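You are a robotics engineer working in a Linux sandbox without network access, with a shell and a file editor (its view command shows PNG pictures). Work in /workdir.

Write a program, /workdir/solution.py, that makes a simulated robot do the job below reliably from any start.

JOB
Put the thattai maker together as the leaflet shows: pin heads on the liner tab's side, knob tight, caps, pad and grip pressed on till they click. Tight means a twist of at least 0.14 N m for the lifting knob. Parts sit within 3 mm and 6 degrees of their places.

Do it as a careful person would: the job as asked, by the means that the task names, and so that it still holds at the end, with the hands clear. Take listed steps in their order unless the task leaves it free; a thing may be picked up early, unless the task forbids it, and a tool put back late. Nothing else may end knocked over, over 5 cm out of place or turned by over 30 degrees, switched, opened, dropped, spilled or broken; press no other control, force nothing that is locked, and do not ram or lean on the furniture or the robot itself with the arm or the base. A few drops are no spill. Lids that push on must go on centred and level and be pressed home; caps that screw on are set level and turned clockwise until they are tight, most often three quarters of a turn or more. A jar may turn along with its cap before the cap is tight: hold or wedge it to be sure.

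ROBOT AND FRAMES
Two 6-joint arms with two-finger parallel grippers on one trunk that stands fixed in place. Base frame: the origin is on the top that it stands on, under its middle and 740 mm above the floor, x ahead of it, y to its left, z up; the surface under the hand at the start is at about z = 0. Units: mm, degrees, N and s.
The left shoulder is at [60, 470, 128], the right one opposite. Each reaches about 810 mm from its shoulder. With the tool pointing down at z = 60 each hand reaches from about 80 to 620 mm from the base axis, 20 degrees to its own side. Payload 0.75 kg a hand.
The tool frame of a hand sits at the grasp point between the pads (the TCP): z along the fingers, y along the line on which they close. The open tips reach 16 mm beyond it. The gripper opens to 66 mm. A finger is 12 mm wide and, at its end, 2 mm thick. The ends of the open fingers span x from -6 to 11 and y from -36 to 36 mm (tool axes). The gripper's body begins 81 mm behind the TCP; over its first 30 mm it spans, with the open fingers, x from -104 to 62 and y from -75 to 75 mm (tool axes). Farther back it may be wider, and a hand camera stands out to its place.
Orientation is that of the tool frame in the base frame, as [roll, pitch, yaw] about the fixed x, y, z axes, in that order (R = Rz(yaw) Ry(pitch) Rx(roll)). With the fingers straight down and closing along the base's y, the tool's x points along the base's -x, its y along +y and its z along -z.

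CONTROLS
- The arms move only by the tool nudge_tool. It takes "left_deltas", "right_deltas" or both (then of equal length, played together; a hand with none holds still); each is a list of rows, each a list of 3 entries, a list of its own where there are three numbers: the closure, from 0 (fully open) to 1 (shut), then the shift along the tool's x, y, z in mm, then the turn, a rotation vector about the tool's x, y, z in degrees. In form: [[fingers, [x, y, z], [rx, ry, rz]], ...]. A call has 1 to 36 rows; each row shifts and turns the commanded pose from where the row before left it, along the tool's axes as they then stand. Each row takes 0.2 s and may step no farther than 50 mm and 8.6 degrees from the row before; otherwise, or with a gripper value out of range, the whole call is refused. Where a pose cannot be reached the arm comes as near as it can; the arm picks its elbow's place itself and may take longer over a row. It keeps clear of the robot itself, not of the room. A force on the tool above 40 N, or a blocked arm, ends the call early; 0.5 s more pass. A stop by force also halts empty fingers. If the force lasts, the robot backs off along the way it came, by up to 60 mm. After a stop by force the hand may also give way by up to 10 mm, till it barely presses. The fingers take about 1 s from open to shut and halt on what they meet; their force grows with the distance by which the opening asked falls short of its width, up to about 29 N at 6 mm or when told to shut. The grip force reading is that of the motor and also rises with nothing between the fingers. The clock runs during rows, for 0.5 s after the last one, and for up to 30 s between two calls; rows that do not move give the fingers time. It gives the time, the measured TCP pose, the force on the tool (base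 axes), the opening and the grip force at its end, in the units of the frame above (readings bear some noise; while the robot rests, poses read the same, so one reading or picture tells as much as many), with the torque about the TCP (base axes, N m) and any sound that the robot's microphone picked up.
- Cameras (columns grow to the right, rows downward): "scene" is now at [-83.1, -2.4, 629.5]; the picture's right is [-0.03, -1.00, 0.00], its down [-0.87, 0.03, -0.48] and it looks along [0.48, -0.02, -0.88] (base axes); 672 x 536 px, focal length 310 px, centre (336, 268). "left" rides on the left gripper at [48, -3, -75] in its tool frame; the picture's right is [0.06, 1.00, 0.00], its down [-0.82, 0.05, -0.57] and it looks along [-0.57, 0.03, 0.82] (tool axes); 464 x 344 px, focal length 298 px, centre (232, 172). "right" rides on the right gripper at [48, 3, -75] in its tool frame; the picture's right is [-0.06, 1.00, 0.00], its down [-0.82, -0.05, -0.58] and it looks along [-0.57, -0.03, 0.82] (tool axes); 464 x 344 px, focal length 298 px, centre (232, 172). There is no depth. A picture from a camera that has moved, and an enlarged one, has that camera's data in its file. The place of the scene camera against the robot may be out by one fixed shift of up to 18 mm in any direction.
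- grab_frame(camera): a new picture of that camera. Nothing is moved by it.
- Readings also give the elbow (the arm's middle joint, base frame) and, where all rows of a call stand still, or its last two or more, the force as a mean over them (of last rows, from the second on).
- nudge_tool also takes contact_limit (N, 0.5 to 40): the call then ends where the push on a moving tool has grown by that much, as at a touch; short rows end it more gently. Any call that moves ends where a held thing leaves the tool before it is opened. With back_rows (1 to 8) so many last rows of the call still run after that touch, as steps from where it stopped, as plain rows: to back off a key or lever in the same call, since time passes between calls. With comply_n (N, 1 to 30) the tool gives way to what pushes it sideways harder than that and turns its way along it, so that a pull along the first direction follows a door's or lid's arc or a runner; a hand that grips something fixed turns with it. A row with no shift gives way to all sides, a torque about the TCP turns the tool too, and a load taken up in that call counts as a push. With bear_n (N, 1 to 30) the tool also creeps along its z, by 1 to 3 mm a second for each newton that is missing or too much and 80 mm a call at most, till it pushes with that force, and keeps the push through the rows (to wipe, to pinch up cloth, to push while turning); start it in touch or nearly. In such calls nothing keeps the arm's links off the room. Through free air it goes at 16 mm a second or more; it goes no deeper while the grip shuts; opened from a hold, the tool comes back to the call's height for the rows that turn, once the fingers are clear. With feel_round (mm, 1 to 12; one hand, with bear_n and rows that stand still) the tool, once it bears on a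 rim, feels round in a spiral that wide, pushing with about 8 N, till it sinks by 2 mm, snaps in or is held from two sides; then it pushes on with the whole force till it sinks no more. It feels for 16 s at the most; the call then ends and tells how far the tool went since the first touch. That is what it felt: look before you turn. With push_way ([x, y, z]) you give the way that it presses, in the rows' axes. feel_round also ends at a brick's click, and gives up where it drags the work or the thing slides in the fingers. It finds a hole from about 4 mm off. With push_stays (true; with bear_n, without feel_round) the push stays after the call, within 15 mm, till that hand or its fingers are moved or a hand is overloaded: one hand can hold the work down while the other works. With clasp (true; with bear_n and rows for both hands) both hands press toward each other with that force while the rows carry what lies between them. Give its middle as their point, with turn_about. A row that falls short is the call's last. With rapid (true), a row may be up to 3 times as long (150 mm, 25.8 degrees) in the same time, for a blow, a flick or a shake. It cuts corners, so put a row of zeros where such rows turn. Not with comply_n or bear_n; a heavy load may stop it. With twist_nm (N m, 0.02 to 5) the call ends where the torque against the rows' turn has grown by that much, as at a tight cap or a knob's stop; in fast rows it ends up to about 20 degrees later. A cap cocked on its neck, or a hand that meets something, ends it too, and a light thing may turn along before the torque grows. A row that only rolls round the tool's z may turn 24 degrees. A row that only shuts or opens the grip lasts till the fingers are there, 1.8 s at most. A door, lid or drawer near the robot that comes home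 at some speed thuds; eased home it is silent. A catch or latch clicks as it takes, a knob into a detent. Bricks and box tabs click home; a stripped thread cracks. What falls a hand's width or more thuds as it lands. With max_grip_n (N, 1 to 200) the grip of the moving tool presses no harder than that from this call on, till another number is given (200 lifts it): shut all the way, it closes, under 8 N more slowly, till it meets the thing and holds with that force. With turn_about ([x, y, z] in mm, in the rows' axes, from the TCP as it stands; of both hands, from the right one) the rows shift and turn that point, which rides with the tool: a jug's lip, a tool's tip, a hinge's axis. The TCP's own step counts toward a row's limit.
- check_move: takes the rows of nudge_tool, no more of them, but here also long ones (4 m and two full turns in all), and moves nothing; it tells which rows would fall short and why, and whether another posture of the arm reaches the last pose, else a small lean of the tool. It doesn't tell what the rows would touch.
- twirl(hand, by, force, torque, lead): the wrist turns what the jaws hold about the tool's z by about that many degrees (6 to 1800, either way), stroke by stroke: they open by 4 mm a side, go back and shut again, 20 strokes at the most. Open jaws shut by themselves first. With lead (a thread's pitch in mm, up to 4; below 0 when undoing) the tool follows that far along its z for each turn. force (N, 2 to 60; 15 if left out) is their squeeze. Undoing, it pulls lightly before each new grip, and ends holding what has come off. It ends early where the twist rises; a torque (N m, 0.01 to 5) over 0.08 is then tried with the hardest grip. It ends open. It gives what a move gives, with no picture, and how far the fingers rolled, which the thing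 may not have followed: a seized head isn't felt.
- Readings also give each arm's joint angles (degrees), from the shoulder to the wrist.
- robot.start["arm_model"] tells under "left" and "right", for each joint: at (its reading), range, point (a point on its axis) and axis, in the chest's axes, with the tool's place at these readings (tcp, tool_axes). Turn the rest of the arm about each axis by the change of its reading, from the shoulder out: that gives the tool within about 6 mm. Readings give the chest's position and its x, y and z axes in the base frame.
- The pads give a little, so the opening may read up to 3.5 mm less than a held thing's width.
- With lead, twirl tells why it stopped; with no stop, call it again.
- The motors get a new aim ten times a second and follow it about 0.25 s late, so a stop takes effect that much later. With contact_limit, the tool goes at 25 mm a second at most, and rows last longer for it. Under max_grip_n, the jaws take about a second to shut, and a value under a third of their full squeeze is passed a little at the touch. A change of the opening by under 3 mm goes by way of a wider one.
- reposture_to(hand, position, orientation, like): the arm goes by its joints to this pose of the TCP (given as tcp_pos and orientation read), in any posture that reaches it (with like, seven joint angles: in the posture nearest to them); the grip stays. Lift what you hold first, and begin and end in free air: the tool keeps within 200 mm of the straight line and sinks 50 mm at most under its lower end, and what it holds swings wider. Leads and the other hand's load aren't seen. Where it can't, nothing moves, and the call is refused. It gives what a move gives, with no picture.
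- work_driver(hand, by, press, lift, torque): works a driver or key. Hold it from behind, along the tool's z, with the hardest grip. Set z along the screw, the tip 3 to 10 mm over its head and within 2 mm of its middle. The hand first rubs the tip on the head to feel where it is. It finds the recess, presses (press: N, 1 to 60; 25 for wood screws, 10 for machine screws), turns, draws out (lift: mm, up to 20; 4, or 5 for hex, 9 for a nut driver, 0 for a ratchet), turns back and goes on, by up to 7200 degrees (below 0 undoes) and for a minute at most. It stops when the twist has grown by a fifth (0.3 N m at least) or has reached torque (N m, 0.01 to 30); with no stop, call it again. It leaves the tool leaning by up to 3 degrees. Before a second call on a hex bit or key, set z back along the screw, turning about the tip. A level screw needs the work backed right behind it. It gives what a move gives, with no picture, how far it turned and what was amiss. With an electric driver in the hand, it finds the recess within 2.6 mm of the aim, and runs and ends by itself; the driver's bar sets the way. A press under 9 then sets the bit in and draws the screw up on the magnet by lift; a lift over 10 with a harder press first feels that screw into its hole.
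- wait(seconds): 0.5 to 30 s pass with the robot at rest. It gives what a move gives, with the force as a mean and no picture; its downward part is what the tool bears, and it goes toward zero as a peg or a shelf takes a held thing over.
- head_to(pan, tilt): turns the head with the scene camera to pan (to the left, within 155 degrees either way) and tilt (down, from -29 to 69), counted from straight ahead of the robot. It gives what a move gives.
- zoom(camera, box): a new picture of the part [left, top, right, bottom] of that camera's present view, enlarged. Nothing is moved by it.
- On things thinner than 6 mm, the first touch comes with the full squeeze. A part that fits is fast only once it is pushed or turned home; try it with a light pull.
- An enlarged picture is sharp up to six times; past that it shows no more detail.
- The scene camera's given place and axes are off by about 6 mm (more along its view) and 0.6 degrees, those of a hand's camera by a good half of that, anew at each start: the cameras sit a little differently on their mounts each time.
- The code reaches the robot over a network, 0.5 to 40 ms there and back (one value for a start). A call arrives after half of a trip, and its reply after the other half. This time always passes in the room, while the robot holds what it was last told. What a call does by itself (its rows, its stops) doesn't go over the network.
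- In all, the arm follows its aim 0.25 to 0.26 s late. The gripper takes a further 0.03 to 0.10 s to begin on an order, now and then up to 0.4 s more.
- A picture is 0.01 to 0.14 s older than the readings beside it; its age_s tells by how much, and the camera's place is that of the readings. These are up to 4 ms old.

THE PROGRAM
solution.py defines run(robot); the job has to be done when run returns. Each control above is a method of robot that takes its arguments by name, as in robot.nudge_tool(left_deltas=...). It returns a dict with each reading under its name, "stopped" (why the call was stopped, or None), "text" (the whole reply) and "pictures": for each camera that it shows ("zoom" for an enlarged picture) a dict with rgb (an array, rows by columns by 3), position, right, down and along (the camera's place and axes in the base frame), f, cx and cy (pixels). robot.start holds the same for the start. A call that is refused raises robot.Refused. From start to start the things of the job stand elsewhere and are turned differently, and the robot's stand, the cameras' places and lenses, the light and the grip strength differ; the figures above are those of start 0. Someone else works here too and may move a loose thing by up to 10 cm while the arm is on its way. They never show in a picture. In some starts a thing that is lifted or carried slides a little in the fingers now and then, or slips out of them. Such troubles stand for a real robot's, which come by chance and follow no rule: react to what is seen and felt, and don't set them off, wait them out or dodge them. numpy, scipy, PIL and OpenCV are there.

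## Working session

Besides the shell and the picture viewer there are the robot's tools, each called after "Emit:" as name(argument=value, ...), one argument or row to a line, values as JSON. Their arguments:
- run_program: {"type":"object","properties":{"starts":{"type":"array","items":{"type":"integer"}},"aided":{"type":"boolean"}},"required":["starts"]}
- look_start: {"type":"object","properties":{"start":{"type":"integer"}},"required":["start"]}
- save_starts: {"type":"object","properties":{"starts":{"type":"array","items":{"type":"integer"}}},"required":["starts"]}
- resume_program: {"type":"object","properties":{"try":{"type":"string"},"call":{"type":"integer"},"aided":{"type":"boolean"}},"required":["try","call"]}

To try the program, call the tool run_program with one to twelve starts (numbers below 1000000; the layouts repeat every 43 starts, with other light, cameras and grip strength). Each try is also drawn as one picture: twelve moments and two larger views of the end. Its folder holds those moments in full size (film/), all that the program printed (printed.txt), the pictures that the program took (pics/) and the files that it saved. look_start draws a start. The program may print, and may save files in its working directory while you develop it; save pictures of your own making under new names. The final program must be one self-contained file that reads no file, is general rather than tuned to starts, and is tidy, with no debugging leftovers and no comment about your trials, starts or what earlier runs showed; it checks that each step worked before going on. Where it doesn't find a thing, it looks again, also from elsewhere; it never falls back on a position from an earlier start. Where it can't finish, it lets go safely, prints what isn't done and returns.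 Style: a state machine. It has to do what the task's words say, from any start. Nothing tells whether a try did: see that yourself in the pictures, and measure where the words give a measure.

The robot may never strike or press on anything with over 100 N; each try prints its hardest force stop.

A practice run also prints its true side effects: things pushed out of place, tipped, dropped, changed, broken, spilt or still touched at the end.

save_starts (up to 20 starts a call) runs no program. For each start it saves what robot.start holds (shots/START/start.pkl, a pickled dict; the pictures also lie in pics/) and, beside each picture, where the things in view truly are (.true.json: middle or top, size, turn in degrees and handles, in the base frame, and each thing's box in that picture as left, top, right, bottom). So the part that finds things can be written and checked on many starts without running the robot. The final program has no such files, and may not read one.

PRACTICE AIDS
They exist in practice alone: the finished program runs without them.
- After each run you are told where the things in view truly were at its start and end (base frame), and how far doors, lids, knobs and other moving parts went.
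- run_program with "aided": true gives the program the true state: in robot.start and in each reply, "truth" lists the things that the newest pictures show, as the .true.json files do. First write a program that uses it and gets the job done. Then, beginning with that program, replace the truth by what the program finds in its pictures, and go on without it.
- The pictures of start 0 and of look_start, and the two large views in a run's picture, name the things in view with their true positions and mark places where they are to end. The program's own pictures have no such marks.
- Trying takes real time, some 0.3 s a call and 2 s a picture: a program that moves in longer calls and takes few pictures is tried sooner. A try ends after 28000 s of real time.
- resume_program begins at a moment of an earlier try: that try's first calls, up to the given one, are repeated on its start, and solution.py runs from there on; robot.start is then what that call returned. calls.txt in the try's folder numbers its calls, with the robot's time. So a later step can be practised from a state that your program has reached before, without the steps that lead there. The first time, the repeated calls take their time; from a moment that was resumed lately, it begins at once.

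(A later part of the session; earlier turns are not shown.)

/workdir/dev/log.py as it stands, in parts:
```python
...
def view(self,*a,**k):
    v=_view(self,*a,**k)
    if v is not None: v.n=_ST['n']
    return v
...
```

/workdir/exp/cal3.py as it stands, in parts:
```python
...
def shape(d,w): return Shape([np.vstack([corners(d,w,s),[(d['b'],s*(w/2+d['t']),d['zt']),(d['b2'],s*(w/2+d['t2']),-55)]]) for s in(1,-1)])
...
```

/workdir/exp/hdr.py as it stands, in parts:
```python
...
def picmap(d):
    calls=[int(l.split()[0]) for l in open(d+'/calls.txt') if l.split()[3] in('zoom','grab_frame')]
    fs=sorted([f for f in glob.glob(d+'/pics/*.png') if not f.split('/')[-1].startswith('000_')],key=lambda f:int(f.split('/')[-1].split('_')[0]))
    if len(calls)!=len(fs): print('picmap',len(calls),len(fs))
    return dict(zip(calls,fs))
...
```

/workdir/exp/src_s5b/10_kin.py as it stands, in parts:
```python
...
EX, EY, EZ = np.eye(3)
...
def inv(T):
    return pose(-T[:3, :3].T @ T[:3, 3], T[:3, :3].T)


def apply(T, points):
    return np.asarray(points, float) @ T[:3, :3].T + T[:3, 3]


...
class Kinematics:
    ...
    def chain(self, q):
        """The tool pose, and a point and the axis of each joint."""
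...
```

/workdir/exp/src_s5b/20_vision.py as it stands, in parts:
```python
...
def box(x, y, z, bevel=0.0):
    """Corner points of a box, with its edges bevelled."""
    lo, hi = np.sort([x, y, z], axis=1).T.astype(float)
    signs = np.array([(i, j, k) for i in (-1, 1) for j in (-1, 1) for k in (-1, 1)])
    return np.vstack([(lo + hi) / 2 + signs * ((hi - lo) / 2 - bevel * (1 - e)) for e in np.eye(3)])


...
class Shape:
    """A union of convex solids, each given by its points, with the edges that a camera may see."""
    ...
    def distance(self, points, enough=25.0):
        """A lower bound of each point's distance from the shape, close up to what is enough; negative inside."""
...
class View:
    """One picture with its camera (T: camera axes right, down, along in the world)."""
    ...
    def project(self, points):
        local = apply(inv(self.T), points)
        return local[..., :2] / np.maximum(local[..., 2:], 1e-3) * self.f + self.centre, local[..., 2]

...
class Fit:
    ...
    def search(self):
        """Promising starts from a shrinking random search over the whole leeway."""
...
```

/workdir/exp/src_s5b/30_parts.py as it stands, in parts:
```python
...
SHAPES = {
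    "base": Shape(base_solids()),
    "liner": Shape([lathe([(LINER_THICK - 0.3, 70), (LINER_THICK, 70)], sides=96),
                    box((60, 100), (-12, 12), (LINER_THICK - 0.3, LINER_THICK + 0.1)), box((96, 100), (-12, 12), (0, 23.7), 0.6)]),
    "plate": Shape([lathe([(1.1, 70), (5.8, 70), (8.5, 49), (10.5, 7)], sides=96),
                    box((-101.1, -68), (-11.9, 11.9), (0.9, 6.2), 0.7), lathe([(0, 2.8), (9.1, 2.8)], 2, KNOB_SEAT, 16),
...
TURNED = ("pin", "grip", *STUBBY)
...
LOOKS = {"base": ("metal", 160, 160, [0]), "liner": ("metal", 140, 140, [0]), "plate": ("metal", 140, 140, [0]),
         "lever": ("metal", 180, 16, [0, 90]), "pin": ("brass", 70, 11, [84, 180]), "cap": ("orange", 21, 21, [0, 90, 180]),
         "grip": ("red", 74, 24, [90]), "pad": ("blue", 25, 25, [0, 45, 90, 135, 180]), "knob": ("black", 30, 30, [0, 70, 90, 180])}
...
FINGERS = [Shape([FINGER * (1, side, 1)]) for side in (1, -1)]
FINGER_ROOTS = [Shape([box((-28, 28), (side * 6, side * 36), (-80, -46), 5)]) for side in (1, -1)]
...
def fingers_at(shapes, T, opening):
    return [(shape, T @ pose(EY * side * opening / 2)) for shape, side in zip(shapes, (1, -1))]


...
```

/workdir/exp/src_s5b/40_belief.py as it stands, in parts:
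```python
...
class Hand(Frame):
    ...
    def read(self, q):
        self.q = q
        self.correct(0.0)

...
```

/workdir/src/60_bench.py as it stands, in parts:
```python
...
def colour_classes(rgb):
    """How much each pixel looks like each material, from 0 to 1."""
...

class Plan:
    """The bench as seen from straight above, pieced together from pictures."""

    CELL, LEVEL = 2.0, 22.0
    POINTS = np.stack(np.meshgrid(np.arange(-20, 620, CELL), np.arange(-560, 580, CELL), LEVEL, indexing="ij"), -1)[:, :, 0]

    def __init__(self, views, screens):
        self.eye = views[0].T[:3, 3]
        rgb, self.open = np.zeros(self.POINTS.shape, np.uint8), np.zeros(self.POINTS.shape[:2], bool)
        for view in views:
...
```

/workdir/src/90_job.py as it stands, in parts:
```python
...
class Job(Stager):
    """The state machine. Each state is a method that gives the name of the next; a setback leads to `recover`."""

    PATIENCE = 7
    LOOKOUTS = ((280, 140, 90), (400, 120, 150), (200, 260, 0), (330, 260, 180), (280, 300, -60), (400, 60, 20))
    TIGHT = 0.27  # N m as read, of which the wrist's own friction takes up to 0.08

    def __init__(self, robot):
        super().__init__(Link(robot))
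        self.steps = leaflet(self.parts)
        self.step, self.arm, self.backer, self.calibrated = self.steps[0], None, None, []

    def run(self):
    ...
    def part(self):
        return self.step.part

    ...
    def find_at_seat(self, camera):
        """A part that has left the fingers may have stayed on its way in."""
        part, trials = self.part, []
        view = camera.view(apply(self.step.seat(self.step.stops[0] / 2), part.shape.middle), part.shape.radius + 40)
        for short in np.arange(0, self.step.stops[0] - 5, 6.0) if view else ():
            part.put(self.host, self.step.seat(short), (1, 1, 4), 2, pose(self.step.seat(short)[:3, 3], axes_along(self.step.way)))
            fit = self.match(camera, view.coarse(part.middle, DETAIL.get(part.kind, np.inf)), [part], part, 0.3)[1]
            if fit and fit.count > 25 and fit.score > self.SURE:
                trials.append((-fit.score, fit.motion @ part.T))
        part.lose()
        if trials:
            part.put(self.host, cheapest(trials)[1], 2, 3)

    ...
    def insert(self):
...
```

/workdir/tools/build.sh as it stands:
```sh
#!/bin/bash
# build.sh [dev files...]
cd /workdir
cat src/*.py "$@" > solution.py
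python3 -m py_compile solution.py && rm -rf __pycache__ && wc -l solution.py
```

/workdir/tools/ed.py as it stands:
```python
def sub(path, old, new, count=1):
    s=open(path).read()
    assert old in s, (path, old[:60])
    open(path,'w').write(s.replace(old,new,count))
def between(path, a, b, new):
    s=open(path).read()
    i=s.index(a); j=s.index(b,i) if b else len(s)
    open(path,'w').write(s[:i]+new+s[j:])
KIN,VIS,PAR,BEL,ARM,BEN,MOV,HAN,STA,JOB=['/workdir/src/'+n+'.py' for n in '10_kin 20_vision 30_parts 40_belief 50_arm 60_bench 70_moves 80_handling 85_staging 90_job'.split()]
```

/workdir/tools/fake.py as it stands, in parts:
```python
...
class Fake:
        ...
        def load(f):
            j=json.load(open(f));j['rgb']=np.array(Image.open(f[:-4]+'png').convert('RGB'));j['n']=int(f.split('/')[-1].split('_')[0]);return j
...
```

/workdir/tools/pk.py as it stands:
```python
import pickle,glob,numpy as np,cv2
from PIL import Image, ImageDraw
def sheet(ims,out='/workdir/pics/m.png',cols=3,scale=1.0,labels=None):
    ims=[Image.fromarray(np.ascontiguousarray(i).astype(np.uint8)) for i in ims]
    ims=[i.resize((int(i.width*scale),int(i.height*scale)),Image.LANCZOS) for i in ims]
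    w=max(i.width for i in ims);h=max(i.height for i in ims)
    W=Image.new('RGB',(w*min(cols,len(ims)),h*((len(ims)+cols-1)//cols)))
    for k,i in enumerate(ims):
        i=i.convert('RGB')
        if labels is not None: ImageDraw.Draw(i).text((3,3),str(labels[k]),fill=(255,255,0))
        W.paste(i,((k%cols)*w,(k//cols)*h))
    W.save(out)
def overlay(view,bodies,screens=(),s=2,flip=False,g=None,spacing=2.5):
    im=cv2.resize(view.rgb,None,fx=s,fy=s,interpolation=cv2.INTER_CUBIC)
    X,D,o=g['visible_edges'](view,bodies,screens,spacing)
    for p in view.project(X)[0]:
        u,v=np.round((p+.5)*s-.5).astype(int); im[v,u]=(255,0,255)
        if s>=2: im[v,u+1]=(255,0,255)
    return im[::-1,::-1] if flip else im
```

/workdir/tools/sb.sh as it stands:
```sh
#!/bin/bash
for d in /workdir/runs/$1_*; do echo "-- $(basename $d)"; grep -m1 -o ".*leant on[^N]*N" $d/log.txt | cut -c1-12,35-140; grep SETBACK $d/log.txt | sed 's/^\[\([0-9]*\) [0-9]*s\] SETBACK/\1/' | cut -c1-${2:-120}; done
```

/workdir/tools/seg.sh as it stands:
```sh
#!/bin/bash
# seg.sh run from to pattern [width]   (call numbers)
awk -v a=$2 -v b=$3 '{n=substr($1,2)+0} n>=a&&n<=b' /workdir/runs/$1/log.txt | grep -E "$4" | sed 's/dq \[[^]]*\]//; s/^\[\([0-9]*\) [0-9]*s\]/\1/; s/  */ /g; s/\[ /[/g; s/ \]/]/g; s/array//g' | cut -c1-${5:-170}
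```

Emit:
run_program(
  starts=[235,251],
)

```text
start 235: the program ran to its end; ended at 436 s after 194 calls; force stops 0; side effects: none; picture: runs/031_start235/film.png
truly, at the start (base frame, mm): hinged base middle [306.0, -24.0, 47.0], turned -89.0 degrees; liner disc middle [437.0, -299.0, 24.0], turned -11.0 degrees; top plate middle [425.0, 285.0, 23.0], turned -90.0 degrees; lever arm middle [305.0, -211.0, 32.0], turned 180.0 degrees; hinge pin middle [235.0, -161.0, 32.0], turned 90.0 degrees; hinge pin middle [235.0, -271.0, 32.0], turned 90.0 degrees; pressure pad middle [207.0, 423.0, 7.0], turned -173.0 degrees; lifting knob middle [350.0, 448.0, 14.0], turned 180.0 degrees; hand grip middle [235.0, 266.0, 34.0], turned -90.0 degrees; pin cap middle [280.0, 149.0, 32.0], turned -90.0 degrees; pin cap middle [225.0, 149.0, 32.0], turned -90.0 degrees; teal parts board middle [355.0, 30.0, 16.0], turned -90.0 degrees; thattai maker leaflet middle [663.0, 117.0, 133.0], turned -87.0 degrees
truly, at the end (base frame, mm): hinged base middle [306.0, -24.0, 47.0], turned -89.0 degrees; liner disc middle [437.0, -299.0, 24.0], turned -11.0 degrees; top plate middle [425.0, 285.0, 23.0], turned -90.0 degrees; lever arm middle [305.0, -211.0, 32.0], turned 180.0 degrees; hinge pin middle [235.0, -161.0, 32.0], turned 90.0 degrees; hinge pin middle [235.0, -271.0, 32.0], turned 90.0 degrees; pressure pad middle [207.0, 423.0, 7.0], turned -173.0 degrees; lifting knob middle [350.0, 448.0, 14.0], turned 180.0 degrees; hand grip middle [235.0, 266.0, 34.0], turned -90.0 degrees; pin cap middle [280.0, 149.0, 32.0], turned -90.0 degrees; pin cap middle [225.0, 149.0, 32.0], turned -90.0 degrees; teal parts board middle [355.0, 30.0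, 16.0], turned -90.0 degrees
pad found [ 183.9 -152.1   21.2] 5 88 126 s []
knob found [0.1 0.1 0. ] 0 0 137 s []
low cap found [-0.1  0.2  0. ] 1 1 13 s []
high pin found [0.4 0.5 0.1] 1 1 4 s []
grip found [-0.  -1.3 -0. ] 0 0 20 s []
lever found [0.  1.1 0.1] 0 0 15 s []
liner found [ 0.1 -0.2 -0. ] 0 0 5 s []
plate found [-0.1 -0.6  0.1] 0 0 19 s []

start 251: the program ran to its end; ended at 499 s after 230 calls; force stops 0; side effects: none; picture: runs/031_start251/film.png
truly, at the start (base frame, mm): hinged base middle [226.0, -3.0, 47.0], turned 96.0 degrees; liner disc middle [429.0, -247.0, 24.0], turned -89.0 degrees; top plate middle [440.0, 356.0, 23.0], turned 172.0 degrees; lever arm middle [298.0, -225.0, 32.0], turned -179.0 degrees; hinge pin middle [227.0, -177.0, 32.0], turned 91.0 degrees; hinge pin middle [229.0, -287.0, 32.0], turned 91.0 degrees; pressure pad middle [221.0, 448.0, 7.0], turned 3.0 degrees; lifting knob middle [287.0, 408.0, 14.0], turned 38.0 degrees; hand grip middle [218.0, 250.0, 34.0], turned -89.0 degrees; pin cap middle [266.0, 134.0, 32.0], turned -89.0 degrees; pin cap middle [211.0, 133.0, 32.0], turned -89.0 degrees; checked cloth middle [649.0, -349.0, 16.0], its own corners [[683.0, -314.0, 1.0], [625.0, -250.0, 3.0], [592.0, -419.0, 7.0], [747.0, -433.0, 1.0]], 29% lying open
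truly, at the end (base frame, mm): hinged base middle [226.0, -3.0, 47.0], turned 96.0 degrees; liner disc middle [429.0, -247.0, 24.0], turned -89.0 degrees; top plate middle [440.0, 356.0, 23.0], turned 172.0 degrees; lever arm middle [298.0, -225.0, 32.0], turned -179.0 degrees; hinge pin middle [227.0, -177.0, 32.0], turned 91.0 degrees; hinge pin middle [229.0, -287.0, 32.0], turned 91.0 degrees; pressure pad middle [221.0, 448.0, 7.0], turned 3.0 degrees; lifting knob middle [287.0, 408.0, 14.0], turned 38.0 degrees; hand grip middle [218.0, 250.0, 34.0], turned -89.0 degrees; pin cap middle [266.0, 134.0, 32.0], turned -89.0 degrees; pin cap middle [211.0, 133.0, 32.0], turned -89.0 degrees; teal parts board middle [343.0, 17.0, 16.0], turned -89.0 degrees; checked cloth middle [649.0, -349.0, 16.0], its own corners [[683.0, -314.0, 1.0], [625.0, -250.0, 3.0], [592.0, -419.0, 7.0], [747.0, -433.0, 1.0]], 29% lying open
pad found [202.2 -65.   20.5] 6 175 127 s []
knob found [1.  0.6 0. ] 0 2 96 s []
low cap found [ 0.5 -0.   0. ] 0 0 9 s []
high pin found [0.3 2.5 0. ] 0 0 4 s []
grip found [ 1.  -2.8  0. ] 0 0 20 s []
lever found [0.1 2.6 0.1] 0 0 15 s []
liner found [-0.7  1.4 -0.1] 0 0 4 s []
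plate found [2.1 2.6 0. ] 0 2 129 s []
```

```bash
cd /workdir && tools/lg.sh 031_start235 'obs left pad|obs right pad|=====' 120 | head -12; n=$(grep -E 'obs (left|right) pad' runs/031_start235/log.txt | head -1 | sed 's/\[\([0-9]*\).*/\1/'); m=$(grep -E 'obs (left|right) pad' runs/031_start251/log.txt | head -1 | sed 's/\[\([0-9]*\).*/\1/'); echo $n $m; python3 tools/show.py 031_start235 $n $((n-1)) $((n-2)) -c 3 -s 0.7; sed -n 115,164p src/40_belief.py; grep -n "def hand_axes" -A4 src/*.py
```

```text
[0 0s] ===== take_stock liner
[42 97s] ===== search pad
[88 223s] ===== search knob
[145 359s] ===== search low cap
[152 372s] ===== search high pin
[158 375s] ===== search grip
[169 395s] ===== search lever
[176 410s] ===== search liner
[182 415s] ===== search plate

        """Forgets the drift as far as the posture has changed."""
        keep = np.repeat([1.0, self.kinship(self.q)], 6)
        self.errors, self.anchor = self.errors * keep, self.q
        self.belief.P[self.slots] *= keep[:, None]
        self.belief.P[:, self.slots] *= keep
        self.loosen(np.diag((1 - keep ** 2) * self.DRIFT ** 2 + np.repeat([0, 0.02 ** 2], 6)))

    def own_sensitivity(self, pivot):
        J = carry_twist(pose(self.T[:3, 3]), pivot) @ self.kinematics.jacobian(self.q + self.error_at(self.q))
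        return np.hstack([J, J])

    def correct(self, step):
        self.errors = self.errors + step
        self.local = self.kinematics.forward(self.q + self.error_at(self.q))


class Part(Frame):
    """One piece of the kit. It has no parent while its whereabouts are unknown."""

    def __init__(self, belief, kind):
        super().__init__(belief, None, np.eye(4), np.zeros((6, 6)))
        self.kind, self.shape = kind, SHAPES[kind]

    @property
    def known(self):
        return self.parent is not None and getattr(self.parent, "known", True)

    @property
    def body(self):
        return self.shape, self.T

    @property
    def middle(self):
        return apply(self.T, self.shape.middle)

    def put(self, parent, T, shift, turn, about=None):
        """Takes the part to be at a world pose, give or take, from now on riding on the parent."""
        self.attach(parent, inv(parent.T) @ T, 0.0)
        self.loosen(self.own_spread(shift, turn, pose(self.middle) if about is None else about))

    def doubt(self):
        """How far the part may have slipped in the fingers or been pushed, if it is not seen where it was."""
        if isinstance(self.parent, Hand):
            return self.own_spread((4, 0.4, 4), (2, 12, 2), self.parent.T @ pose(EZ * 10))
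        if isinstance(self.parent, Part):
            return self.own_spread(3, 4, pose(self.middle))
        return self.own_spread((8, 8, 0.3), (0.3, 0.3, 6), pose(self.middle))

    def lose(self):
        self.attach(None, self.T, 0.0)
src/10_kin.py:81:def hand_axes(facing, lean=0.0):
src/10_kin.py-82-    """Tool axes, fingers down, camera looking along the heading `facing`, tips leaning that way."""
src/10_kin.py-83-    return rot(EZ * facing) @ np.diag([-1.0, 1.0, -1.0]) @ rot(EY * -lean)
src/10_kin.py-84-
src/10_kin.py-85-Traceback (most recent call last):
  File "/workdir/tools/show.py", line 13, in <module>
    d=glob.glob('/workdir/runs/'+x)[0];V=loadviews(d);PM=picmap(d)
      ~~~~~~~~~~~~~~~~~~~~~~~~~~~~~^^^
IndexError: list index out of range
```

View /workdir/pics/m.png

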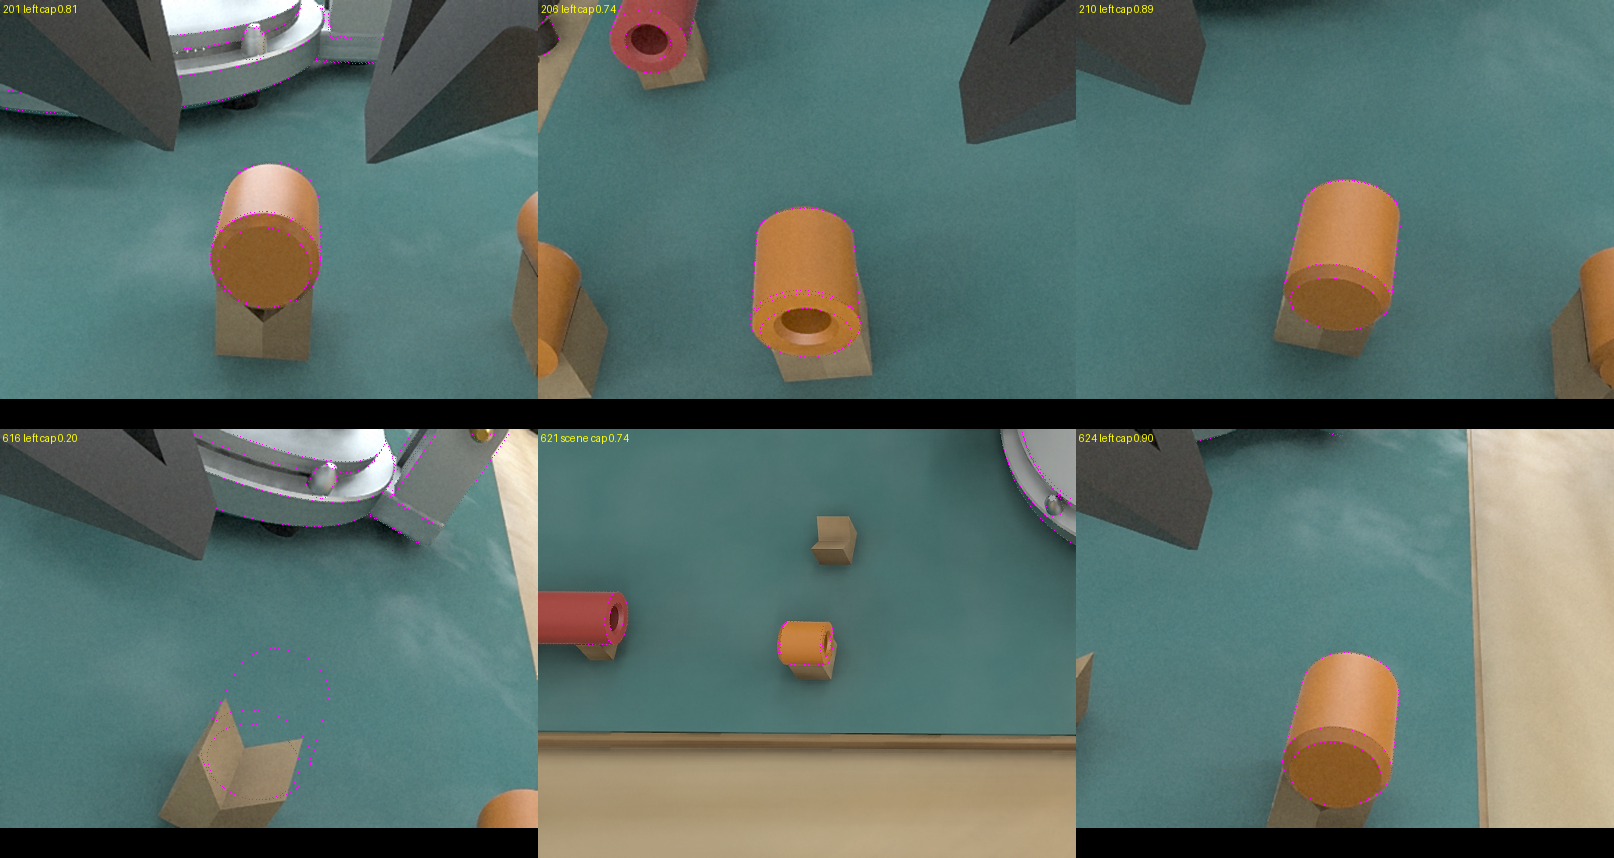

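```bash
cd /workdir && sed -n 1,14p tools/show.py | cut -c1-220; sed -n 14,24p tools/show.py | cut -c1-200; grep -n "^class View" -A42 src/20_vision.py | cut -d- -f2- | head -48
```

```text
# show.py rundir n1 n2 ... [-s scale] [-c cols] [-H] : overlays of the belief on pictures
exec(open('/workdir/exp/hdr.py').read())
a=sys.argv[1:];sc=.8;cols=3;H='-H' in a;raw='-R' in a
a=[x for x in a if x not in('-H','-R')]
for k in('-s','-c'):
    if k in a:
        i=a.index(k);v=float(a[i+1]);del a[i:i+2]
        if k=='-s': sc=v
        else: cols=int(v)
ims=[];lab=[]
for x in a:
    if not x.isdigit():
        d=glob.glob('/workdir/runs/'+x)[0];V=loadviews(d);PM=picmap(d)
        continue
        continue
    n=int(x);fn=[PM[n]] if n in PM else None
    if not fn: print('no pic',n);continue
    im=np.array(Image.open(fn[0]).convert('RGB'));e=V.get(n)
    s=sc*672/im.shape[1];hand=im.shape[1]<600
    big=cv2.resize((255*(im/255.)**.7).astype(np.uint8),None,fx=s,fy=s,interpolation=cv2.INTER_AREA if s<1 else cv2.INTER_CUBIC)
    if e and not raw:
        v=View(dict(rgb=im,f=e['f'],cx=e['c'][0]+.5,cy=e['c'][1]+.5,right=EX,down=EY,along=EZ),e['T'])
        hb=[b for T,w in e['hands'] for b in fingers_at(FINGERS,T,w)+(fingers_at(FINGER_ROOTS,T,w)+[(PALM,T)] if np.linalg.norm(T[:3,3]-e['T'][:3,3])>100 else [])]
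        for B,S,c in (([(SHAPES[k],T) for k,T in e['bodies']],[(*b,0) for b in hb],(255,0,255)),(hb if H else [],[],(0,255,0))):
            for p in v.project(visible_edges(v,B,S,3.5/s)[0])[0]:
80:class View:
    """One picture with its camera (T: camera axes right, down, along in the world)."""

    def __init__(self, picture, T=None):
        self.rgb = np.asarray(picture["rgb"])
        self.f, self.centre = float(picture["f"]), vec(picture["cx"], picture["cy"]) - 0.5
        self.size = vec(*self.rgb.shape[1::-1])
        if T is None:
            axes = np.column_stack([picture[k] for k in ("right", "down", "along")])
            T = pose(picture["position"], Rotation.from_matrix(axes).as_matrix())
        self.T = T
        smooth = cv2.GaussianBlur(np.sqrt(self.rgb.astype(np.float32) + 20) * 22, (0, 0), 0.9)
        self.gx, self.gy = (cv2.Sobel(smooth, cv2.CV_32F, *d, scale=0.125) for d in ((1, 0), (0, 1)))
        self.grain = max(0.35, float(np.median(np.sqrt((self.gx ** 2 + self.gy ** 2).sum(2)))))
        self.blurred = {}

    def coarse(self, point, density):
        """This view with no more than so many pixels to the mm at a point."""
        factor = density * max(self.project(point)[1], 50) / self.f
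        if factor > 0.9:
            return self
        rgb = cv2.resize(self.rgb, None, fx=factor, fy=factor, interpolation=cv2.INTER_AREA)
        cx, cy = (self.centre + 0.5) * factor
        return View(dict(rgb=rgb, f=self.f * factor, cx=cx, cy=cy), self.T)

    def project(self, points):
        local = apply(inv(self.T), points)
        return local[..., :2] / np.maximum(local[..., 2:], 1e-3) * self.f + self.centre, local[..., 2]

    def contains(self, pixels, border=3):
        return ((pixels > border) & (pixels < self.size - 1 - border)).all(-1)

    def edge_maps(self, blur):
        """Nearness to an edge, for eight directions of the edge's normal."""
        if not self.blurred:
            xx, yy, xy = (cv2.GaussianBlur((a * b).sum(2), (0, 0), 0.7)
                          for a, b in ((self.gx, self.gx), (self.gy, self.gy), (self.gx, self.gy)))
            angle, strength = np.arctan2(2 * xy, xx - yy) / 2, np.sqrt(np.hypot(2 * xy, xx - yy)) / self.grain
            thin = cv2.Canny(*((50 * strength * f(angle)).astype(np.int16) for f in (np.cos, np.sin)), 90, 170, L2gradient=True)
            self.blurred[0] = np.array([
                cv2.distanceTransform(((thin == 0) | (np.abs(np.sin(angle - k * np.pi / 8)) > 0.33)).astype(np.uint8),
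                                      cv2.DIST_L2, 3) for k in range(8)]).clip(0, 500)
        if blur not in self.blurred:
```

```bash
cd /workdir && python3 - <<'EOF'
import sys; sys.path.insert(0,'/workdir/tools')
from ed import *
def r(a,b):
    global s
    assert s.count(a)==1,a
    s=s.replace(a,b)
s=open(BEN).read()
r('''class Plan:
''','''def colouring(view, kind, T):
    """The share of a part's outline in a picture that is filled with the colour of its kind."""
    outline = cv2.convexHull(np.rint(view.project(apply(T, SHAPES[kind].points))[0]).clip(-5000, 5000).astype(np.int32))
    inside = cv2.fillConvexPoly(np.zeros(view.rgb.shape[:2], np.uint8), outline, 1) > 0
    return colour_classes(view.rgb[inside][None])[LOOKS[kind][0]].mean() if inside.any() else 0.0


class Plan:
''')
open(BEN,'w').write(s)
EOF
tools/build.sh dev/log.py dev/job.py; cat > exp/colr.py <<'EOF'
exec(open('/workdir/exp/hdr.py').read())
import collections
R=collections.defaultdict(list)
for d in sorted(glob.glob('/workdir/runs/02[89]_*')):
    PM=picmap(d)
    with open(d+'/views.pkl','rb') as f:
        while True:
            try: e=pickle.load(f)
            except EOFError: break
            if e['name'] in TURNED and e['score']>.65 and e['vn'] in PM and e['n']%2:
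                im=np.array(Image.open(PM[e['vn']]).convert('RGB'))
                if abs(e['c'][0])>1e5: continue
                v=View(dict(rgb=im,f=e['f'],cx=e['c'][0]+.5,cy=e['c'][1]+.5,right=EX,down=EY,along=EZ),e['T'])
                R[e['name'],e['cam']=='scene'].append((max(colouring(v,k,T) for k,T in e['bodies'] if k==e['name']),d[-3:],e['n']))
for k,v in sorted(R.items()):
    v.sort();print(k,len(v),np.percentile([x[0] for x in v],[0,1,5,50]).round(2),[x[1:] for x in v[:3]])
EOF
python3 exp/colr.py
```

```text
2225 solution.py
('cap', False) 263 [0.11 0.21 0.31 0.76] [('241', 625), ('257', 599), ('235', 237)]
('cap', True) 206 [0.24 0.26 0.35 0.83] [('186', 565), ('186', 569), ('184', 645)]
('grip', False) 204 [0.41 0.42 0.58 0.88] [('184', 697), ('239', 695), ('184', 703)]
('grip', True) 147 [0.06 0.15 0.26 0.68] [('247', 729), ('247', 725), ('236', 731)]
('knob', False) 199 [0.59 0.74 0.82 0.94] [('184', 299), ('245', 437), ('202', 613)]
('knob', True) 66 [0.   0.   0.   0.83] [('176', 19), ('185', 19), ('191', 21)]
('pad', False) 153 [0.65 0.67 0.74 0.91] [('245', 133), ('191', 441), ('236', 501)]
('pad', True) 97 [0.09 0.14 0.19 0.8 ] [('251', 883), ('251', 473), ('249', 729)]
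('pin', False) 550 [0.11 0.13 0.16 0.45] [('197', 199), ('184', 603), ('255', 545)]
('pin', True) 198 [0.08 0.11 0.14 0.38] [('184', 605), ('243', 537), ('197', 201)]
```

```bash
cd /workdir && python3 - <<'EOF'
import sys; sys.path.insert(0,'/workdir/tools')
from ed import *
def r(a,b):
    global s
    assert s.count(a)==1,a
    s=s.replace(a,b)
s=open(JOB).read()
r("if fit and fit.count > 25 and fit.score > self.SURE:\n","if fit and fit.count > 25 and fit.score > self.SURE and colouring(view, part.kind, fit.motion @ part.T) > 0.12:\n")
r("((280, 140, 90), (400, 120, 150), (200, 260, 0), (330, 260, 180), (280, 300, -60), (400, 60, 20))","((280, 140, 90), (280, 300, -60), (330, 300, -130), (400, 120, 150), (200, 260, 0), (330, 260, 180), (400, 60, 20))")
open(JOB,'w').write(s)
EOF
tools/build.sh dev/log.py dev/job.py; python3 exp/dry.py 20; cp -r src exp/src_s6a
```

```text
2225 solution.py
20 1015s cpu14 slid1 laid0 OK
```

Emit:
run_program(
  starts=[235,278,280,295,297,289],
)

```text
start 235: the program ran to its end; ended at 1807 s after 4824 calls; force stops 0; side effects: none; picture: runs/032_start235/film.png
truly, at the start (base frame, mm): hinged base middle [306.0, -24.0, 47.0], turned -89.0 degrees; liner disc middle [437.0, -299.0, 24.0], turned -11.0 degrees; top plate middle [425.0, 285.0, 23.0], turned -90.0 degrees; lever arm middle [305.0, -211.0, 32.0], turned 180.0 degrees; hinge pin middle [235.0, -161.0, 32.0], turned 90.0 degrees; hinge pin middle [235.0, -271.0, 32.0], turned 90.0 degrees; pressure pad middle [207.0, 423.0, 7.0], turned -173.0 degrees; lifting knob middle [350.0, 448.0, 14.0], turned 180.0 degrees; hand grip middle [235.0, 266.0, 34.0], turned -90.0 degrees; pin cap middle [280.0, 149.0, 32.0], turned -90.0 degrees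; pin cap middle [225.0, 149.0, 32.0], turned -90.0 degrees; teal parts board middle [355.0, 30.0, 16.0], turned -90.0 degrees; thattai maker leaflet middle [663.0, 117.0, 133.0], turned -87.0 degrees
truly, at the end (base frame, mm): hinged base middle [297.0, -8.0, 47.0], turned -91.0 degrees; liner disc middle [298.0, -24.0, 44.0], turned -90.0 degrees; top plate middle [313.0, 9.0, 45.0], turned -92.0 degrees; lever arm middle [287.0, -8.0, 69.0], turned -92.0 degrees; hinge pin middle [206.0, -8.0, 69.0], turned 179.0 degrees; hinge pin middle [388.0, -11.0, 43.0], turned -7.0 degrees; pressure pad middle [283.0, -5.0, 55.0], turned -7.0 degrees; lifting knob middle [301.0, 82.0, 55.0], turned -133.0 degrees; hand grip middle [359.0, -10.0, 69.0], turned -81.0 degrees; pin cap middle [206.0, 24.0, 69.0], turned -1.0 degrees; pin cap middle [388.0, 21.0, 43.0], turned -1.0 degrees; checked cloth middle [649.0, -349.0, 16.0], its own corners [[683.0, -314.0, 1.0], [625.0, -250.0, 3.0], [592.0, -419.0, 7.0], [747.0, -433.0, 1.0]], 29% lying open
pad: no hand can take the pad as it lies
pad: no hand can take the pad as it lies
pad: the left hand does not hold the pad
pad: the left arm was held up
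pad: the left arm was stopped on its way
pad: no hand can take the pad as it lies
pad: no hand can take the pad as it lies
The thattai maker is put together.

start 278: the program ran to its end; ended at 1752 s after 4651 calls; force stops 0; side effects: none; picture: runs/032_start278/film.png
truly, at the start (base frame, mm): hinged base middle [306.0, -24.0, 47.0], turned -89.0 degrees; liner disc middle [437.0, -299.0, 24.0], turned -11.0 degrees; top plate middle [425.0, 285.0, 23.0], turned -90.0 degrees; lever arm middle [305.0, -211.0, 32.0], turned 180.0 degrees; hinge pin middle [235.0, -161.0, 32.0], turned 90.0 degrees; hinge pin middle [235.0, -271.0, 32.0], turned 90.0 degrees; pressure pad middle [207.0, 423.0, 7.0], turned -173.0 degrees; lifting knob middle [350.0, 448.0, 14.0], turned 180.0 degrees; hand grip middle [235.0, 266.0, 34.0], turned -90.0 degrees; pin cap middle [280.0, 149.0, 32.0], turned -90.0 degrees; pin cap middle [225.0, 149.0, 32.0], turned -90.0 degrees; teal parts board middle [355.0, 30.0, 16.0], turned -90.0 degrees; thattai maker leaflet middle [663.0, 117.0, 133.0], turned -87.0 degrees
truly, at the end (base frame, mm): hinged base middle [296.0, -6.0, 47.0], turned -89.0 degrees; liner disc middle [298.0, -22.0, 44.0], turned -89.0 degrees; top plate middle [311.0, 11.0, 45.0], turned -90.0 degrees; lever arm middle [286.0, -8.0, 69.0], turned -90.0 degrees; hinge pin middle [205.0, -10.0, 69.0], turned -169.0 degrees; hinge pin middle [387.0, -7.0, 43.0], turned -98.0 degrees; pressure pad middle [282.0, -4.0, 55.0], turned 111.0 degrees; lifting knob middle [297.0, 84.0, 55.0], turned 36.0 degrees; hand grip middle [358.0, -7.0, 69.0], turned -34.0 degrees; pin cap middle [204.0, 22.0, 69.0], turned 1.0 degrees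; pin cap middle [386.0, 25.0, 43.0], turned 1.0 degrees; checked cloth middle [649.0, -349.0, 16.0], its own corners [[683.0, -314.0, 1.0], [625.0, -250.0, 3.0], [592.0, -419.0, 7.0], [747.0, -433.0, 1.0]], 29% lying open
knob: the knob is not where it was
knob: there is no clear way for the left arm
pad: no hand can take the pad as it lies
pad: no hand can take the pad as it lies
pad: no hand can take the pad as it lies
pad: no hand can take the pad as it lies
pad: no hand can take the pad as it lies
pad: the pad lies otherwise than it seemed
The thattai maker is put together.

start 280: the program ran to its end; ended at 1295 s after 720 calls; force stops 0; side effects: none; picture: runs/032_start280/film.png
truly, at the start (base frame, mm): hinged base middle [353.0, -43.0, 47.0], turned -90.0 degrees; liner disc middle [395.0, -312.0, 24.0], turned -81.0 degrees; top plate middle [405.0, 212.0, 23.0], turned -90.0 degrees; lever arm middle [282.0, -284.0, 32.0], turned 180.0 degrees; hinge pin middle [212.0, -233.0, 32.0], turned 89.0 degrees; hinge pin middle [212.0, -343.0, 32.0], turned 89.0 degrees; pressure pad middle [154.0, 156.0, 7.0], turned -131.0 degrees; lifting knob middle [343.0, 330.0, 26.0], turned 143.0 degrees; hand grip middle [216.0, 193.0, 34.0], turned -90.0 degrees; pin cap middle [260.0, 76.0, 32.0], turned -90.0 degrees; pin cap middle [205.0, 77.0, 32.0], turned -90.0 degrees; teal parts board middle [334.0, -43.0, 16.0], turned -90.0 degrees; thattai maker leaflet middle [671.0, -72.0, 133.0], turned -90.0 degrees
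truly, at the end (base frame, mm): hinged base middle [315.0, -33.0, 47.0], turned -88.0 degrees; liner disc middle [317.0, -49.0, 44.0], turned -88.0 degrees; top plate middle [331.0, -16.0, 45.0], turned -89.0 degrees; lever arm middle [305.0, -35.0, 69.0], turned -89.0 degrees; hinge pin middle [406.0, -33.0, 43.0], turned -91.0 degrees; hinge pin middle [224.0, -38.0, 69.0], turned -178.0 degrees; pressure pad middle [301.0, -32.0, 55.0], turned 78.0 degrees; lifting knob middle [316.0, 56.0, 55.0], turned 10.0 degrees; hand grip middle [377.0, -33.0, 69.0], turned 90.0 degrees; pin cap middle [223.0, -6.0, 69.0], turned -178.0 degrees; pin cap middle [405.0, -1.0, 43.0], turned 2.0 degrees; checked cloth middle [649.0, -399.0, 16.0], its own corners [[683.0, -364.0, 1.0], [625.0, -300.0, 3.0], [592.0, -469.0, 7.0], [747.0, -483.0, 1.0]], 29% lying open
The thattai maker is put together.

start 295: the program ran to its end; ended at 1311 s after 851 calls; force stops 0; side effects: none; picture: runs/032_start295/film.png
truly, at the start (base frame, mm): hinged base middle [318.0, -35.0, 47.0], turned -92.0 degrees; liner disc middle [377.0, -356.0, 24.0], turned -82.0 degrees; top plate middle [363.0, 296.0, 23.0], turned -45.0 degrees; lever arm middle [241.0, -274.0, 32.0], turned 178.0 degrees; hinge pin middle [173.0, -221.0, 32.0], turned 88.0 degrees; hinge pin middle [169.0, -331.0, 32.0], turned 88.0 degrees; pressure pad middle [118.0, -7.0, 7.0], turned 28.0 degrees; lifting knob middle [419.0, 93.0, 26.0], turned 69.0 degrees; hand grip middle [187.0, 205.0, 34.0], turned -92.0 degrees; pin cap middle [228.0, 87.0, 32.0], turned -92.0 degrees; pin cap middle [173.0, 89.0, 32.0], turned -92.0 degrees; teal parts board middle [299.0, -35.0, 16.0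], turned -92.0 degrees; thattai maker leaflet middle [614.0, 56.0, 133.0], turned -87.0 degrees
truly, at the end (base frame, mm): hinged base middle [318.0, -32.0, 47.0], turned -93.0 degrees; liner disc middle [319.0, -48.0, 44.0], turned -92.0 degrees; top plate middle [335.0, -16.0, 45.0], turned -94.0 degrees; lever arm middle [308.0, -32.0, 69.0], turned -93.0 degrees; hinge pin middle [409.0, -38.0, 43.0], turned -149.0 degrees; hinge pin middle [227.0, -30.0, 69.0], turned 178.0 degrees; pressure pad middle [304.0, -30.0, 55.0], turned 57.0 degrees; lifting knob middle [325.0, 57.0, 55.0], turned -50.0 degrees; hand grip middle [380.0, -36.0, 69.0], turned 86.0 degrees; pin cap middle [228.0, 2.0, 69.0], turned 178.0 degrees; pin cap middle [411.0, -6.0, 43.0], turned -2.0 degrees; checked cloth middle [599.0, -399.0, 16.0], its own corners [[633.0, -364.0, 1.0], [575.0, -300.0, 3.0], [542.0, -469.0, 7.0], [697.0, -483.0, 1.0]], 29% lying open
lever: the lever is not home
The thattai maker is put together.

start 297: the program ran to its end; ended at 1300 s after 758 calls; force stops 0; side effects: none; picture: runs/032_start297/film.png
truly, at the start (base frame, mm): hinged base middle [368.0, -41.0, 47.0], turned -84.0 degrees; liner disc middle [385.0, -285.0, 24.0], turned -90.0 degrees; top plate middle [375.0, 235.0, 23.0], turned -90.0 degrees; lever arm middle [255.0, -261.0, 32.0], turned 180.0 degrees; hinge pin middle [185.0, -211.0, 32.0], turned 90.0 degrees; hinge pin middle [185.0, -321.0, 32.0], turned 90.0 degrees; pressure pad middle [125.0, 358.0, 7.0], turned 20.0 degrees; lifting knob middle [111.0, 51.0, 14.0], turned 20.0 degrees; hand grip middle [185.0, 216.0, 34.0], turned -90.0 degrees; pin cap middle [230.0, 99.0, 32.0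], turned -90.0 degrees; pin cap middle [175.0, 99.0, 32.0], turned -90.0 degrees; teal parts board middle [305.0, -20.0, 16.0], turned -90.0 degrees; thattai maker leaflet middle [613.0, 6.0, 133.0], turned -91.0 degrees
truly, at the end (base frame, mm): hinged base middle [299.0, -12.0, 47.0], turned -90.0 degrees; liner disc middle [300.0, -28.0, 44.0], turned -89.0 degrees; top plate middle [315.0, 4.0, 45.0], turned -91.0 degrees; lever arm middle [289.0, -12.0, 69.0], turned -90.0 degrees; hinge pin middle [390.0, -15.0, 43.0], turned -42.0 degrees; hinge pin middle [208.0, -13.0, 69.0], turned -29.0 degrees; pressure pad middle [285.0, -11.0, 55.0], turned -114.0 degrees; lifting knob middle [301.0, 77.0, 55.0], turned 70.0 degrees; hand grip middle [361.0, -13.0, 69.0], turned 86.0 degrees; pin cap middle [390.0, 18.0, 43.0], turned -1.0 degrees; pin cap middle [208.0, 19.0, 69.0], turned -179.0 degrees; checked cloth middle [599.0, -399.0, 16.0], its own corners [[633.0, -364.0, 1.0], [575.0, -300.0, 3.0], [542.0, -469.0, 7.0], [697.0, -483.0, 1.0]], 29% lying open
liner: the liner is not where it was
The thattai maker is put together.

start 289: the program ran to its end; ended at 1383 s after 1490 calls; force stops 0; side effects: none; picture: runs/032_start289/film.png
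truly, at the start (base frame, mm): hinged base middle [371.0, 32.0, 47.0], turned -92.0 degrees; liner disc middle [434.0, -242.0, 24.0], turned 85.0 degrees; top plate middle [428.0, 286.0, 23.0], turned -92.0 degrees; lever arm middle [296.0, -207.0, 32.0], turned 178.0 degrees; hinge pin middle [227.0, -155.0, 32.0], turned 88.0 degrees; hinge pin middle [224.0, -265.0, 32.0], turned 88.0 degrees; pressure pad middle [210.0, 433.0, 7.0], turned -135.0 degrees; lifting knob middle [331.0, 145.0, 26.0], turned 73.0 degrees; hand grip middle [238.0, 271.0, 34.0], turned -92.0 degrees; pin cap middle [280.0, 153.0, 32.0], turned -92.0 degrees; pin cap middle [225.0, 155.0, 32.0], turned -92.0 degrees; checked cloth middle [649.0, -349.0, 16.0], its own corners [[683.0, -314.0, 1.0], [625.0, -250.0, 3.0], [592.0, -419.0, 7.0], [747.0, -433.0, 1.0]], 29% lying open
truly, at the end (base frame, mm): hinged base middle [301.0, 5.0, 47.0], turned -86.0 degrees; liner disc middle [303.0, -11.0, 44.0], turned -86.0 degrees; top plate middle [316.0, 22.0, 45.0], turned -88.0 degrees; lever arm middle [291.0, 5.0, 69.0], turned -86.0 degrees; hinge pin middle [392.0, 9.0, 43.0], turned -97.0 degrees; hinge pin middle [210.0, -3.0, 69.0], turned -165.0 degrees; pressure pad middle [287.0, 6.0, 55.0], turned 155.0 degrees; lifting knob middle [298.0, 94.0, 55.0], turned 135.0 degrees; hand grip middle [362.0, 10.0, 69.0], turned -72.0 degrees; pin cap middle [208.0, 29.0, 69.0], turned 4.0 degrees; pin cap middle [390.0, 41.0, 43.0], turned 4.0 degrees; checked cloth middle [649.0, -349.0, 16.0], its own corners [[683.0, -314.0, 1.0], [625.0, -250.0, 3.0], [592.0, -419.0, 7.0], [747.0, -433.0, 1.0]], 29% lying open
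The thattai maker is put together.
```

```bash
cd /workdir && tools/sb.sh 032 | cut -c1-190
```

```text
-- 032_start235
1046  pad regrasp no hand can take the pad as it lies @ 
1666  pad regrasp no hand can take the pad as it lies @ 
1737  pad fetch the left hand does not hold the pad @ pick check_hold
2384  pad regrasp the left arm was held up @ <genexpr> relay pick pinch settle
2993  pad regrasp the left arm was stopped on its way @ <genexpr> relay pick pinch travel
3693  pad regrasp no hand can take the pad as it lies @ 
4493  pad regrasp no hand can take the pad as it lies @ 
-- 032_start278
264  knob fetch the knob is not where it was @ pick pinch confirm
276  knob fetch there is no clear way for the left arm @ pick pinch travel
1142  pad regrasp no hand can take the pad as it lies @ 
1819  pad regrasp no hand can take the pad as it lies @ 
2419  pad regrasp no hand can take the pad as it lies @ 
3032  pad regrasp no hand can take the pad as it lies @ 
3645  pad regrasp no hand can take the pad as it lies @ 
3735  pad fetch the pad lies otherwise than it seemed @ pick pinch confirm reconsider
-- 032_start280
-- 032_start289
-- 032_start295
608  lever verify the lever is not home @ 
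-- 032_start297
66  liner fetch the liner is not where it was @ pick pinch confirm
```

```bash
cd /workdir && for r in 235 278; do tools/seg.sh 032_start$r 230 5000 'SETBACK|LAYOUT|PINCH.*(pad|knob)|search|>>|LAID' 150 | cut -c1-175 | awk '!(/LAYOUT 0/)' | head -34; echo; done
```

```text
243 >> nudge_tool stopped= None heard: snap
267 PINCH left knob [351.8 442.2 14.] tilt 0 hd -132 w 26.4 q [4. 1. 129. 2. 50. 43.] tilt 0 off [0.3 1.3 -0.5]
1046 SETBACK pad regrasp no hand can take the pad as it lies @ 
1666 SETBACK pad regrasp no hand can take the pad as it lies @ 
1670 ===== search pad
1737 PINCH left pad [208.1 416.5 18.6] tilt 0 hd -159 w 0.0 q [26. -16. 149. -6. 58. -35.] tilt 12 off [-0. -0.1 4.8]
1737 SETBACK pad fetch the left hand does not hold the pad @ pick check_hold
1745 ===== search pad
2001 LAYOUT 1 8 6.28 0s
2193 LAYOUT 1 256 None 1s
2379 LAYOUT 1 8 6.28 0s
2383 >> nudge_tool stopped= None left hand out of reach, approached as far as the arm can: row 2 (row 2: the arm would meet the robot's body; short by
2384 SETBACK pad regrasp the left arm was held up @ <genexpr> relay pick pinch settle
2615 LAYOUT 6 8 4.72 0s
2806 LAYOUT 6 256 None 3s
2991 LAYOUT 6 8 4.72 0s
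2993 >> nudge_tool stopped= None left hand out of reach, approached as far as the arm can: row 34 (row 34: the arm would meet the robot's body; short 
2993 SETBACK pad regrasp the left arm was stopped on its way @ <genexpr> relay pick pinch travel
3693 SETBACK pad regrasp no hand can take the pad as it lies @ 
3697 ===== search pad
4493 SETBACK pad regrasp no hand can take the pad as it lies @ 
4499 ===== search pad
4572 PINCH left pad [211.6 412.1 18.9] tilt 0 hd 158 w 20.5 q [13. -13. 148. 5. 58. 5.] tilt 11 off [0.6 1.7 4.6]
4591 >> nudge_tool stopped= None heard: snap
4735 >> nudge_tool stopped= None heard: snap
4796 >> nudge_tool stopped= None heard: snap

248 >> nudge_tool stopped= None heard: snap
264 SETBACK knob fetch the knob is not where it was @ pick pinch confirm
276 SETBACK knob fetch there is no clear way for the left arm @ pick pinch travel
293 PINCH left knob [251.1 458.2 14.] tilt 0 hd -91 w 26.5 q [-1. -15. 148. 2. 49. -126.] tilt 0 off [1. -0.4 -0.1]
326 >> nudge_tool stopped= stopped in row 3 (left hand): the torque grew by the amount asked; the commanded pose is now the measured one stopped in ro
329 >> nudge_tool stopped= stopped in row 29 (left hand): the torque grew by the amount asked; the commanded pose is now the measured one stopped in r
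1142 SETBACK pad regrasp no hand can take the pad as it lies @ 
1819 SETBACK pad regrasp no hand can take the pad as it lies @ 
1823 ===== search pad
2419 SETBACK pad regrasp no hand can take the pad as it lies @ 
2424 ===== search pad
3032 SETBACK pad regrasp no hand can take the pad as it lies @ 
3037 ===== search pad
3645 SETBACK pad regrasp no hand can take the pad as it lies @ 
3650 ===== search pad
3735 SETBACK pad fetch the pad lies otherwise than it seemed @ pick pinch confirm reconsider
4069 LAYOUT 3 8 4.61 0s
4339 LAYOUT 3 256 4.98 1s
4351 PINCH left pad [201.6 411.4 9.] tilt 0 hd -44 w 20.9 q [45. 8. 139. -19. 77. 155.] tilt 46 off [2.2 -7.6 3.1]
4366 LAID [344. 172. 23.] [0.7 0.7 0.]
4366 LAYOUT 62 8 0.17 2s
4378 PINCH left pad [345.5 176.4 23.8] tilt 91 hd 45 w 20.9 q [21. 34. 97. 49. 84. -141.] tilt 54 off [0. 0.4 -1.6]
4392 LAID [349. 177. 12.] [0. 0. 1.]
4402 PINCH left pad [348.9 175.8 20.1] tilt 0 hd 89 w 20.8 q [42. 19. 103. 1. 59. 67.] tilt 1 off [-0.3 1.2 0.8]
4423 >> nudge_tool stopped= None heard: snap
4560 >> nudge_tool stopped= None heard: snap
4627 >> nudge_tool stopped= None heard: snap
```

```bash
cd /workdir && cat > exp/selfcol2.py <<'EOF'
from scipy.optimize import minimize
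out=pickle.load(open('/workdir/runs/030_start235/selfcol.pkl','rb'))
bad=np.array([bool(re.search(r"would meet",t)) for *_,t in out])
a=J.left;F=[];names=[]
H=[Shape([x]) for x in (box((-22, 26), (-75, 75), (-108, -80)), box((-26, 26), (-34, 34), (-215, -108)),
              box((24, 62), (-12, 12), (-94, -70), 5), 
              np.array([(x, y, z) for x, z in ((-104, -93), (-63, -112), (-77, -143), (-119, -123)) for y in (-24, 24)], float))]
for T,q,c,t in out:
    T,P,A=a.kinematics.chain(q);S=P[0]
    obs={'ax%d'%z:np.array([[S[0],S[1],z]]) for z in (20,60,100,128)}
    obs.update({'j2_%d'%s:(S+A[1]*s)[None] for s in(-40,40)})
    obs['up']=S+np.linspace(0.1,0.5,8)[:,None]*(P[2]-S)
    hs=[(h,T) for h in H]
    row=[];names=[]
    for k,X in obs.items():
        for i,(h,U) in enumerate(hs): row.append(h.distance(apply(inv(U),X)).min());names.append(f'{k}-h{i}')
        row.append(min(h.distance(apply(inv(U),X)).min() for h,U in fingers_at(FINGER_ROOTS,T,66)+fingers_at(FINGERS,T,66)));names.append(k+'-f')
    F.append(row)
F=np.array(F)
def marg(r): return -2*np.log(np.exp(-(F-r)/2).sum(1))
def loss(r): return np.logaddexp(0,np.where(bad,1,-1)*marg(r)/2).sum()
r0=np.array([F[~bad,k].min()-3 for k in range(F.shape[1])])
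r=minimize(loss,r0,method='L-BFGS-B').x;m=marg(r)
print('errors',((m<0)!=bad).sum(),'worst',m[bad].max().round(1),m[~bad].min().round(1))
w=np.bincount((F-r).argmin(1)[bad],minlength=len(r))
print([(names[k],round(r[k]),w[k]) for k in np.argsort(-w)[:10] if w[k]])
EOF
python3 exp/dry.py 20 exp/selfcol2.py | tail -3; grep -n "JOINT_RANGE =" src/10_kin.py; grep -n "def distance" -A8 src/20_vision.py
```

```text
errors 49 worst 15.6 -11.3
[('ax20-f', 84, np.int64(90)), ('ax60-f', 71, np.int64(56)), ('ax20-h0', 108, np.int64(49)), ('up-f', 84, np.int64(20)), ('up-h2', 99, np.int64(15)), ('ax128-f', 68, np.int64(7)), ('ax20-h3', 91, np.int64(5)), ('j2_40-h1', 74, np.int64(2)), ('up-h1', 70, np.int64(1))]
89:JOINT_RANGE = np.array([[-45, 130], [-40, 68], [24, 174], [-168, 168], [12, 123], [-171, 171]], float)
66:    def distance(self, points, enough=25.0):
67-        """A lower bound of each point's distance from the shape, close up to what is enough; negative inside."""
68-        best = np.full(len(points), np.inf)
69-        for planes, middle, radius in self.solids:
70-            d = np.linalg.norm(points - middle, axis=1) - radius
71-            near = d < enough
72-            if near.any():
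73-                d[near] = np.maximum(d[near], (points[near] @ planes[:, :3].T + planes[:, 3]).max(1))
74-            best = np.minimum(best, d)
```

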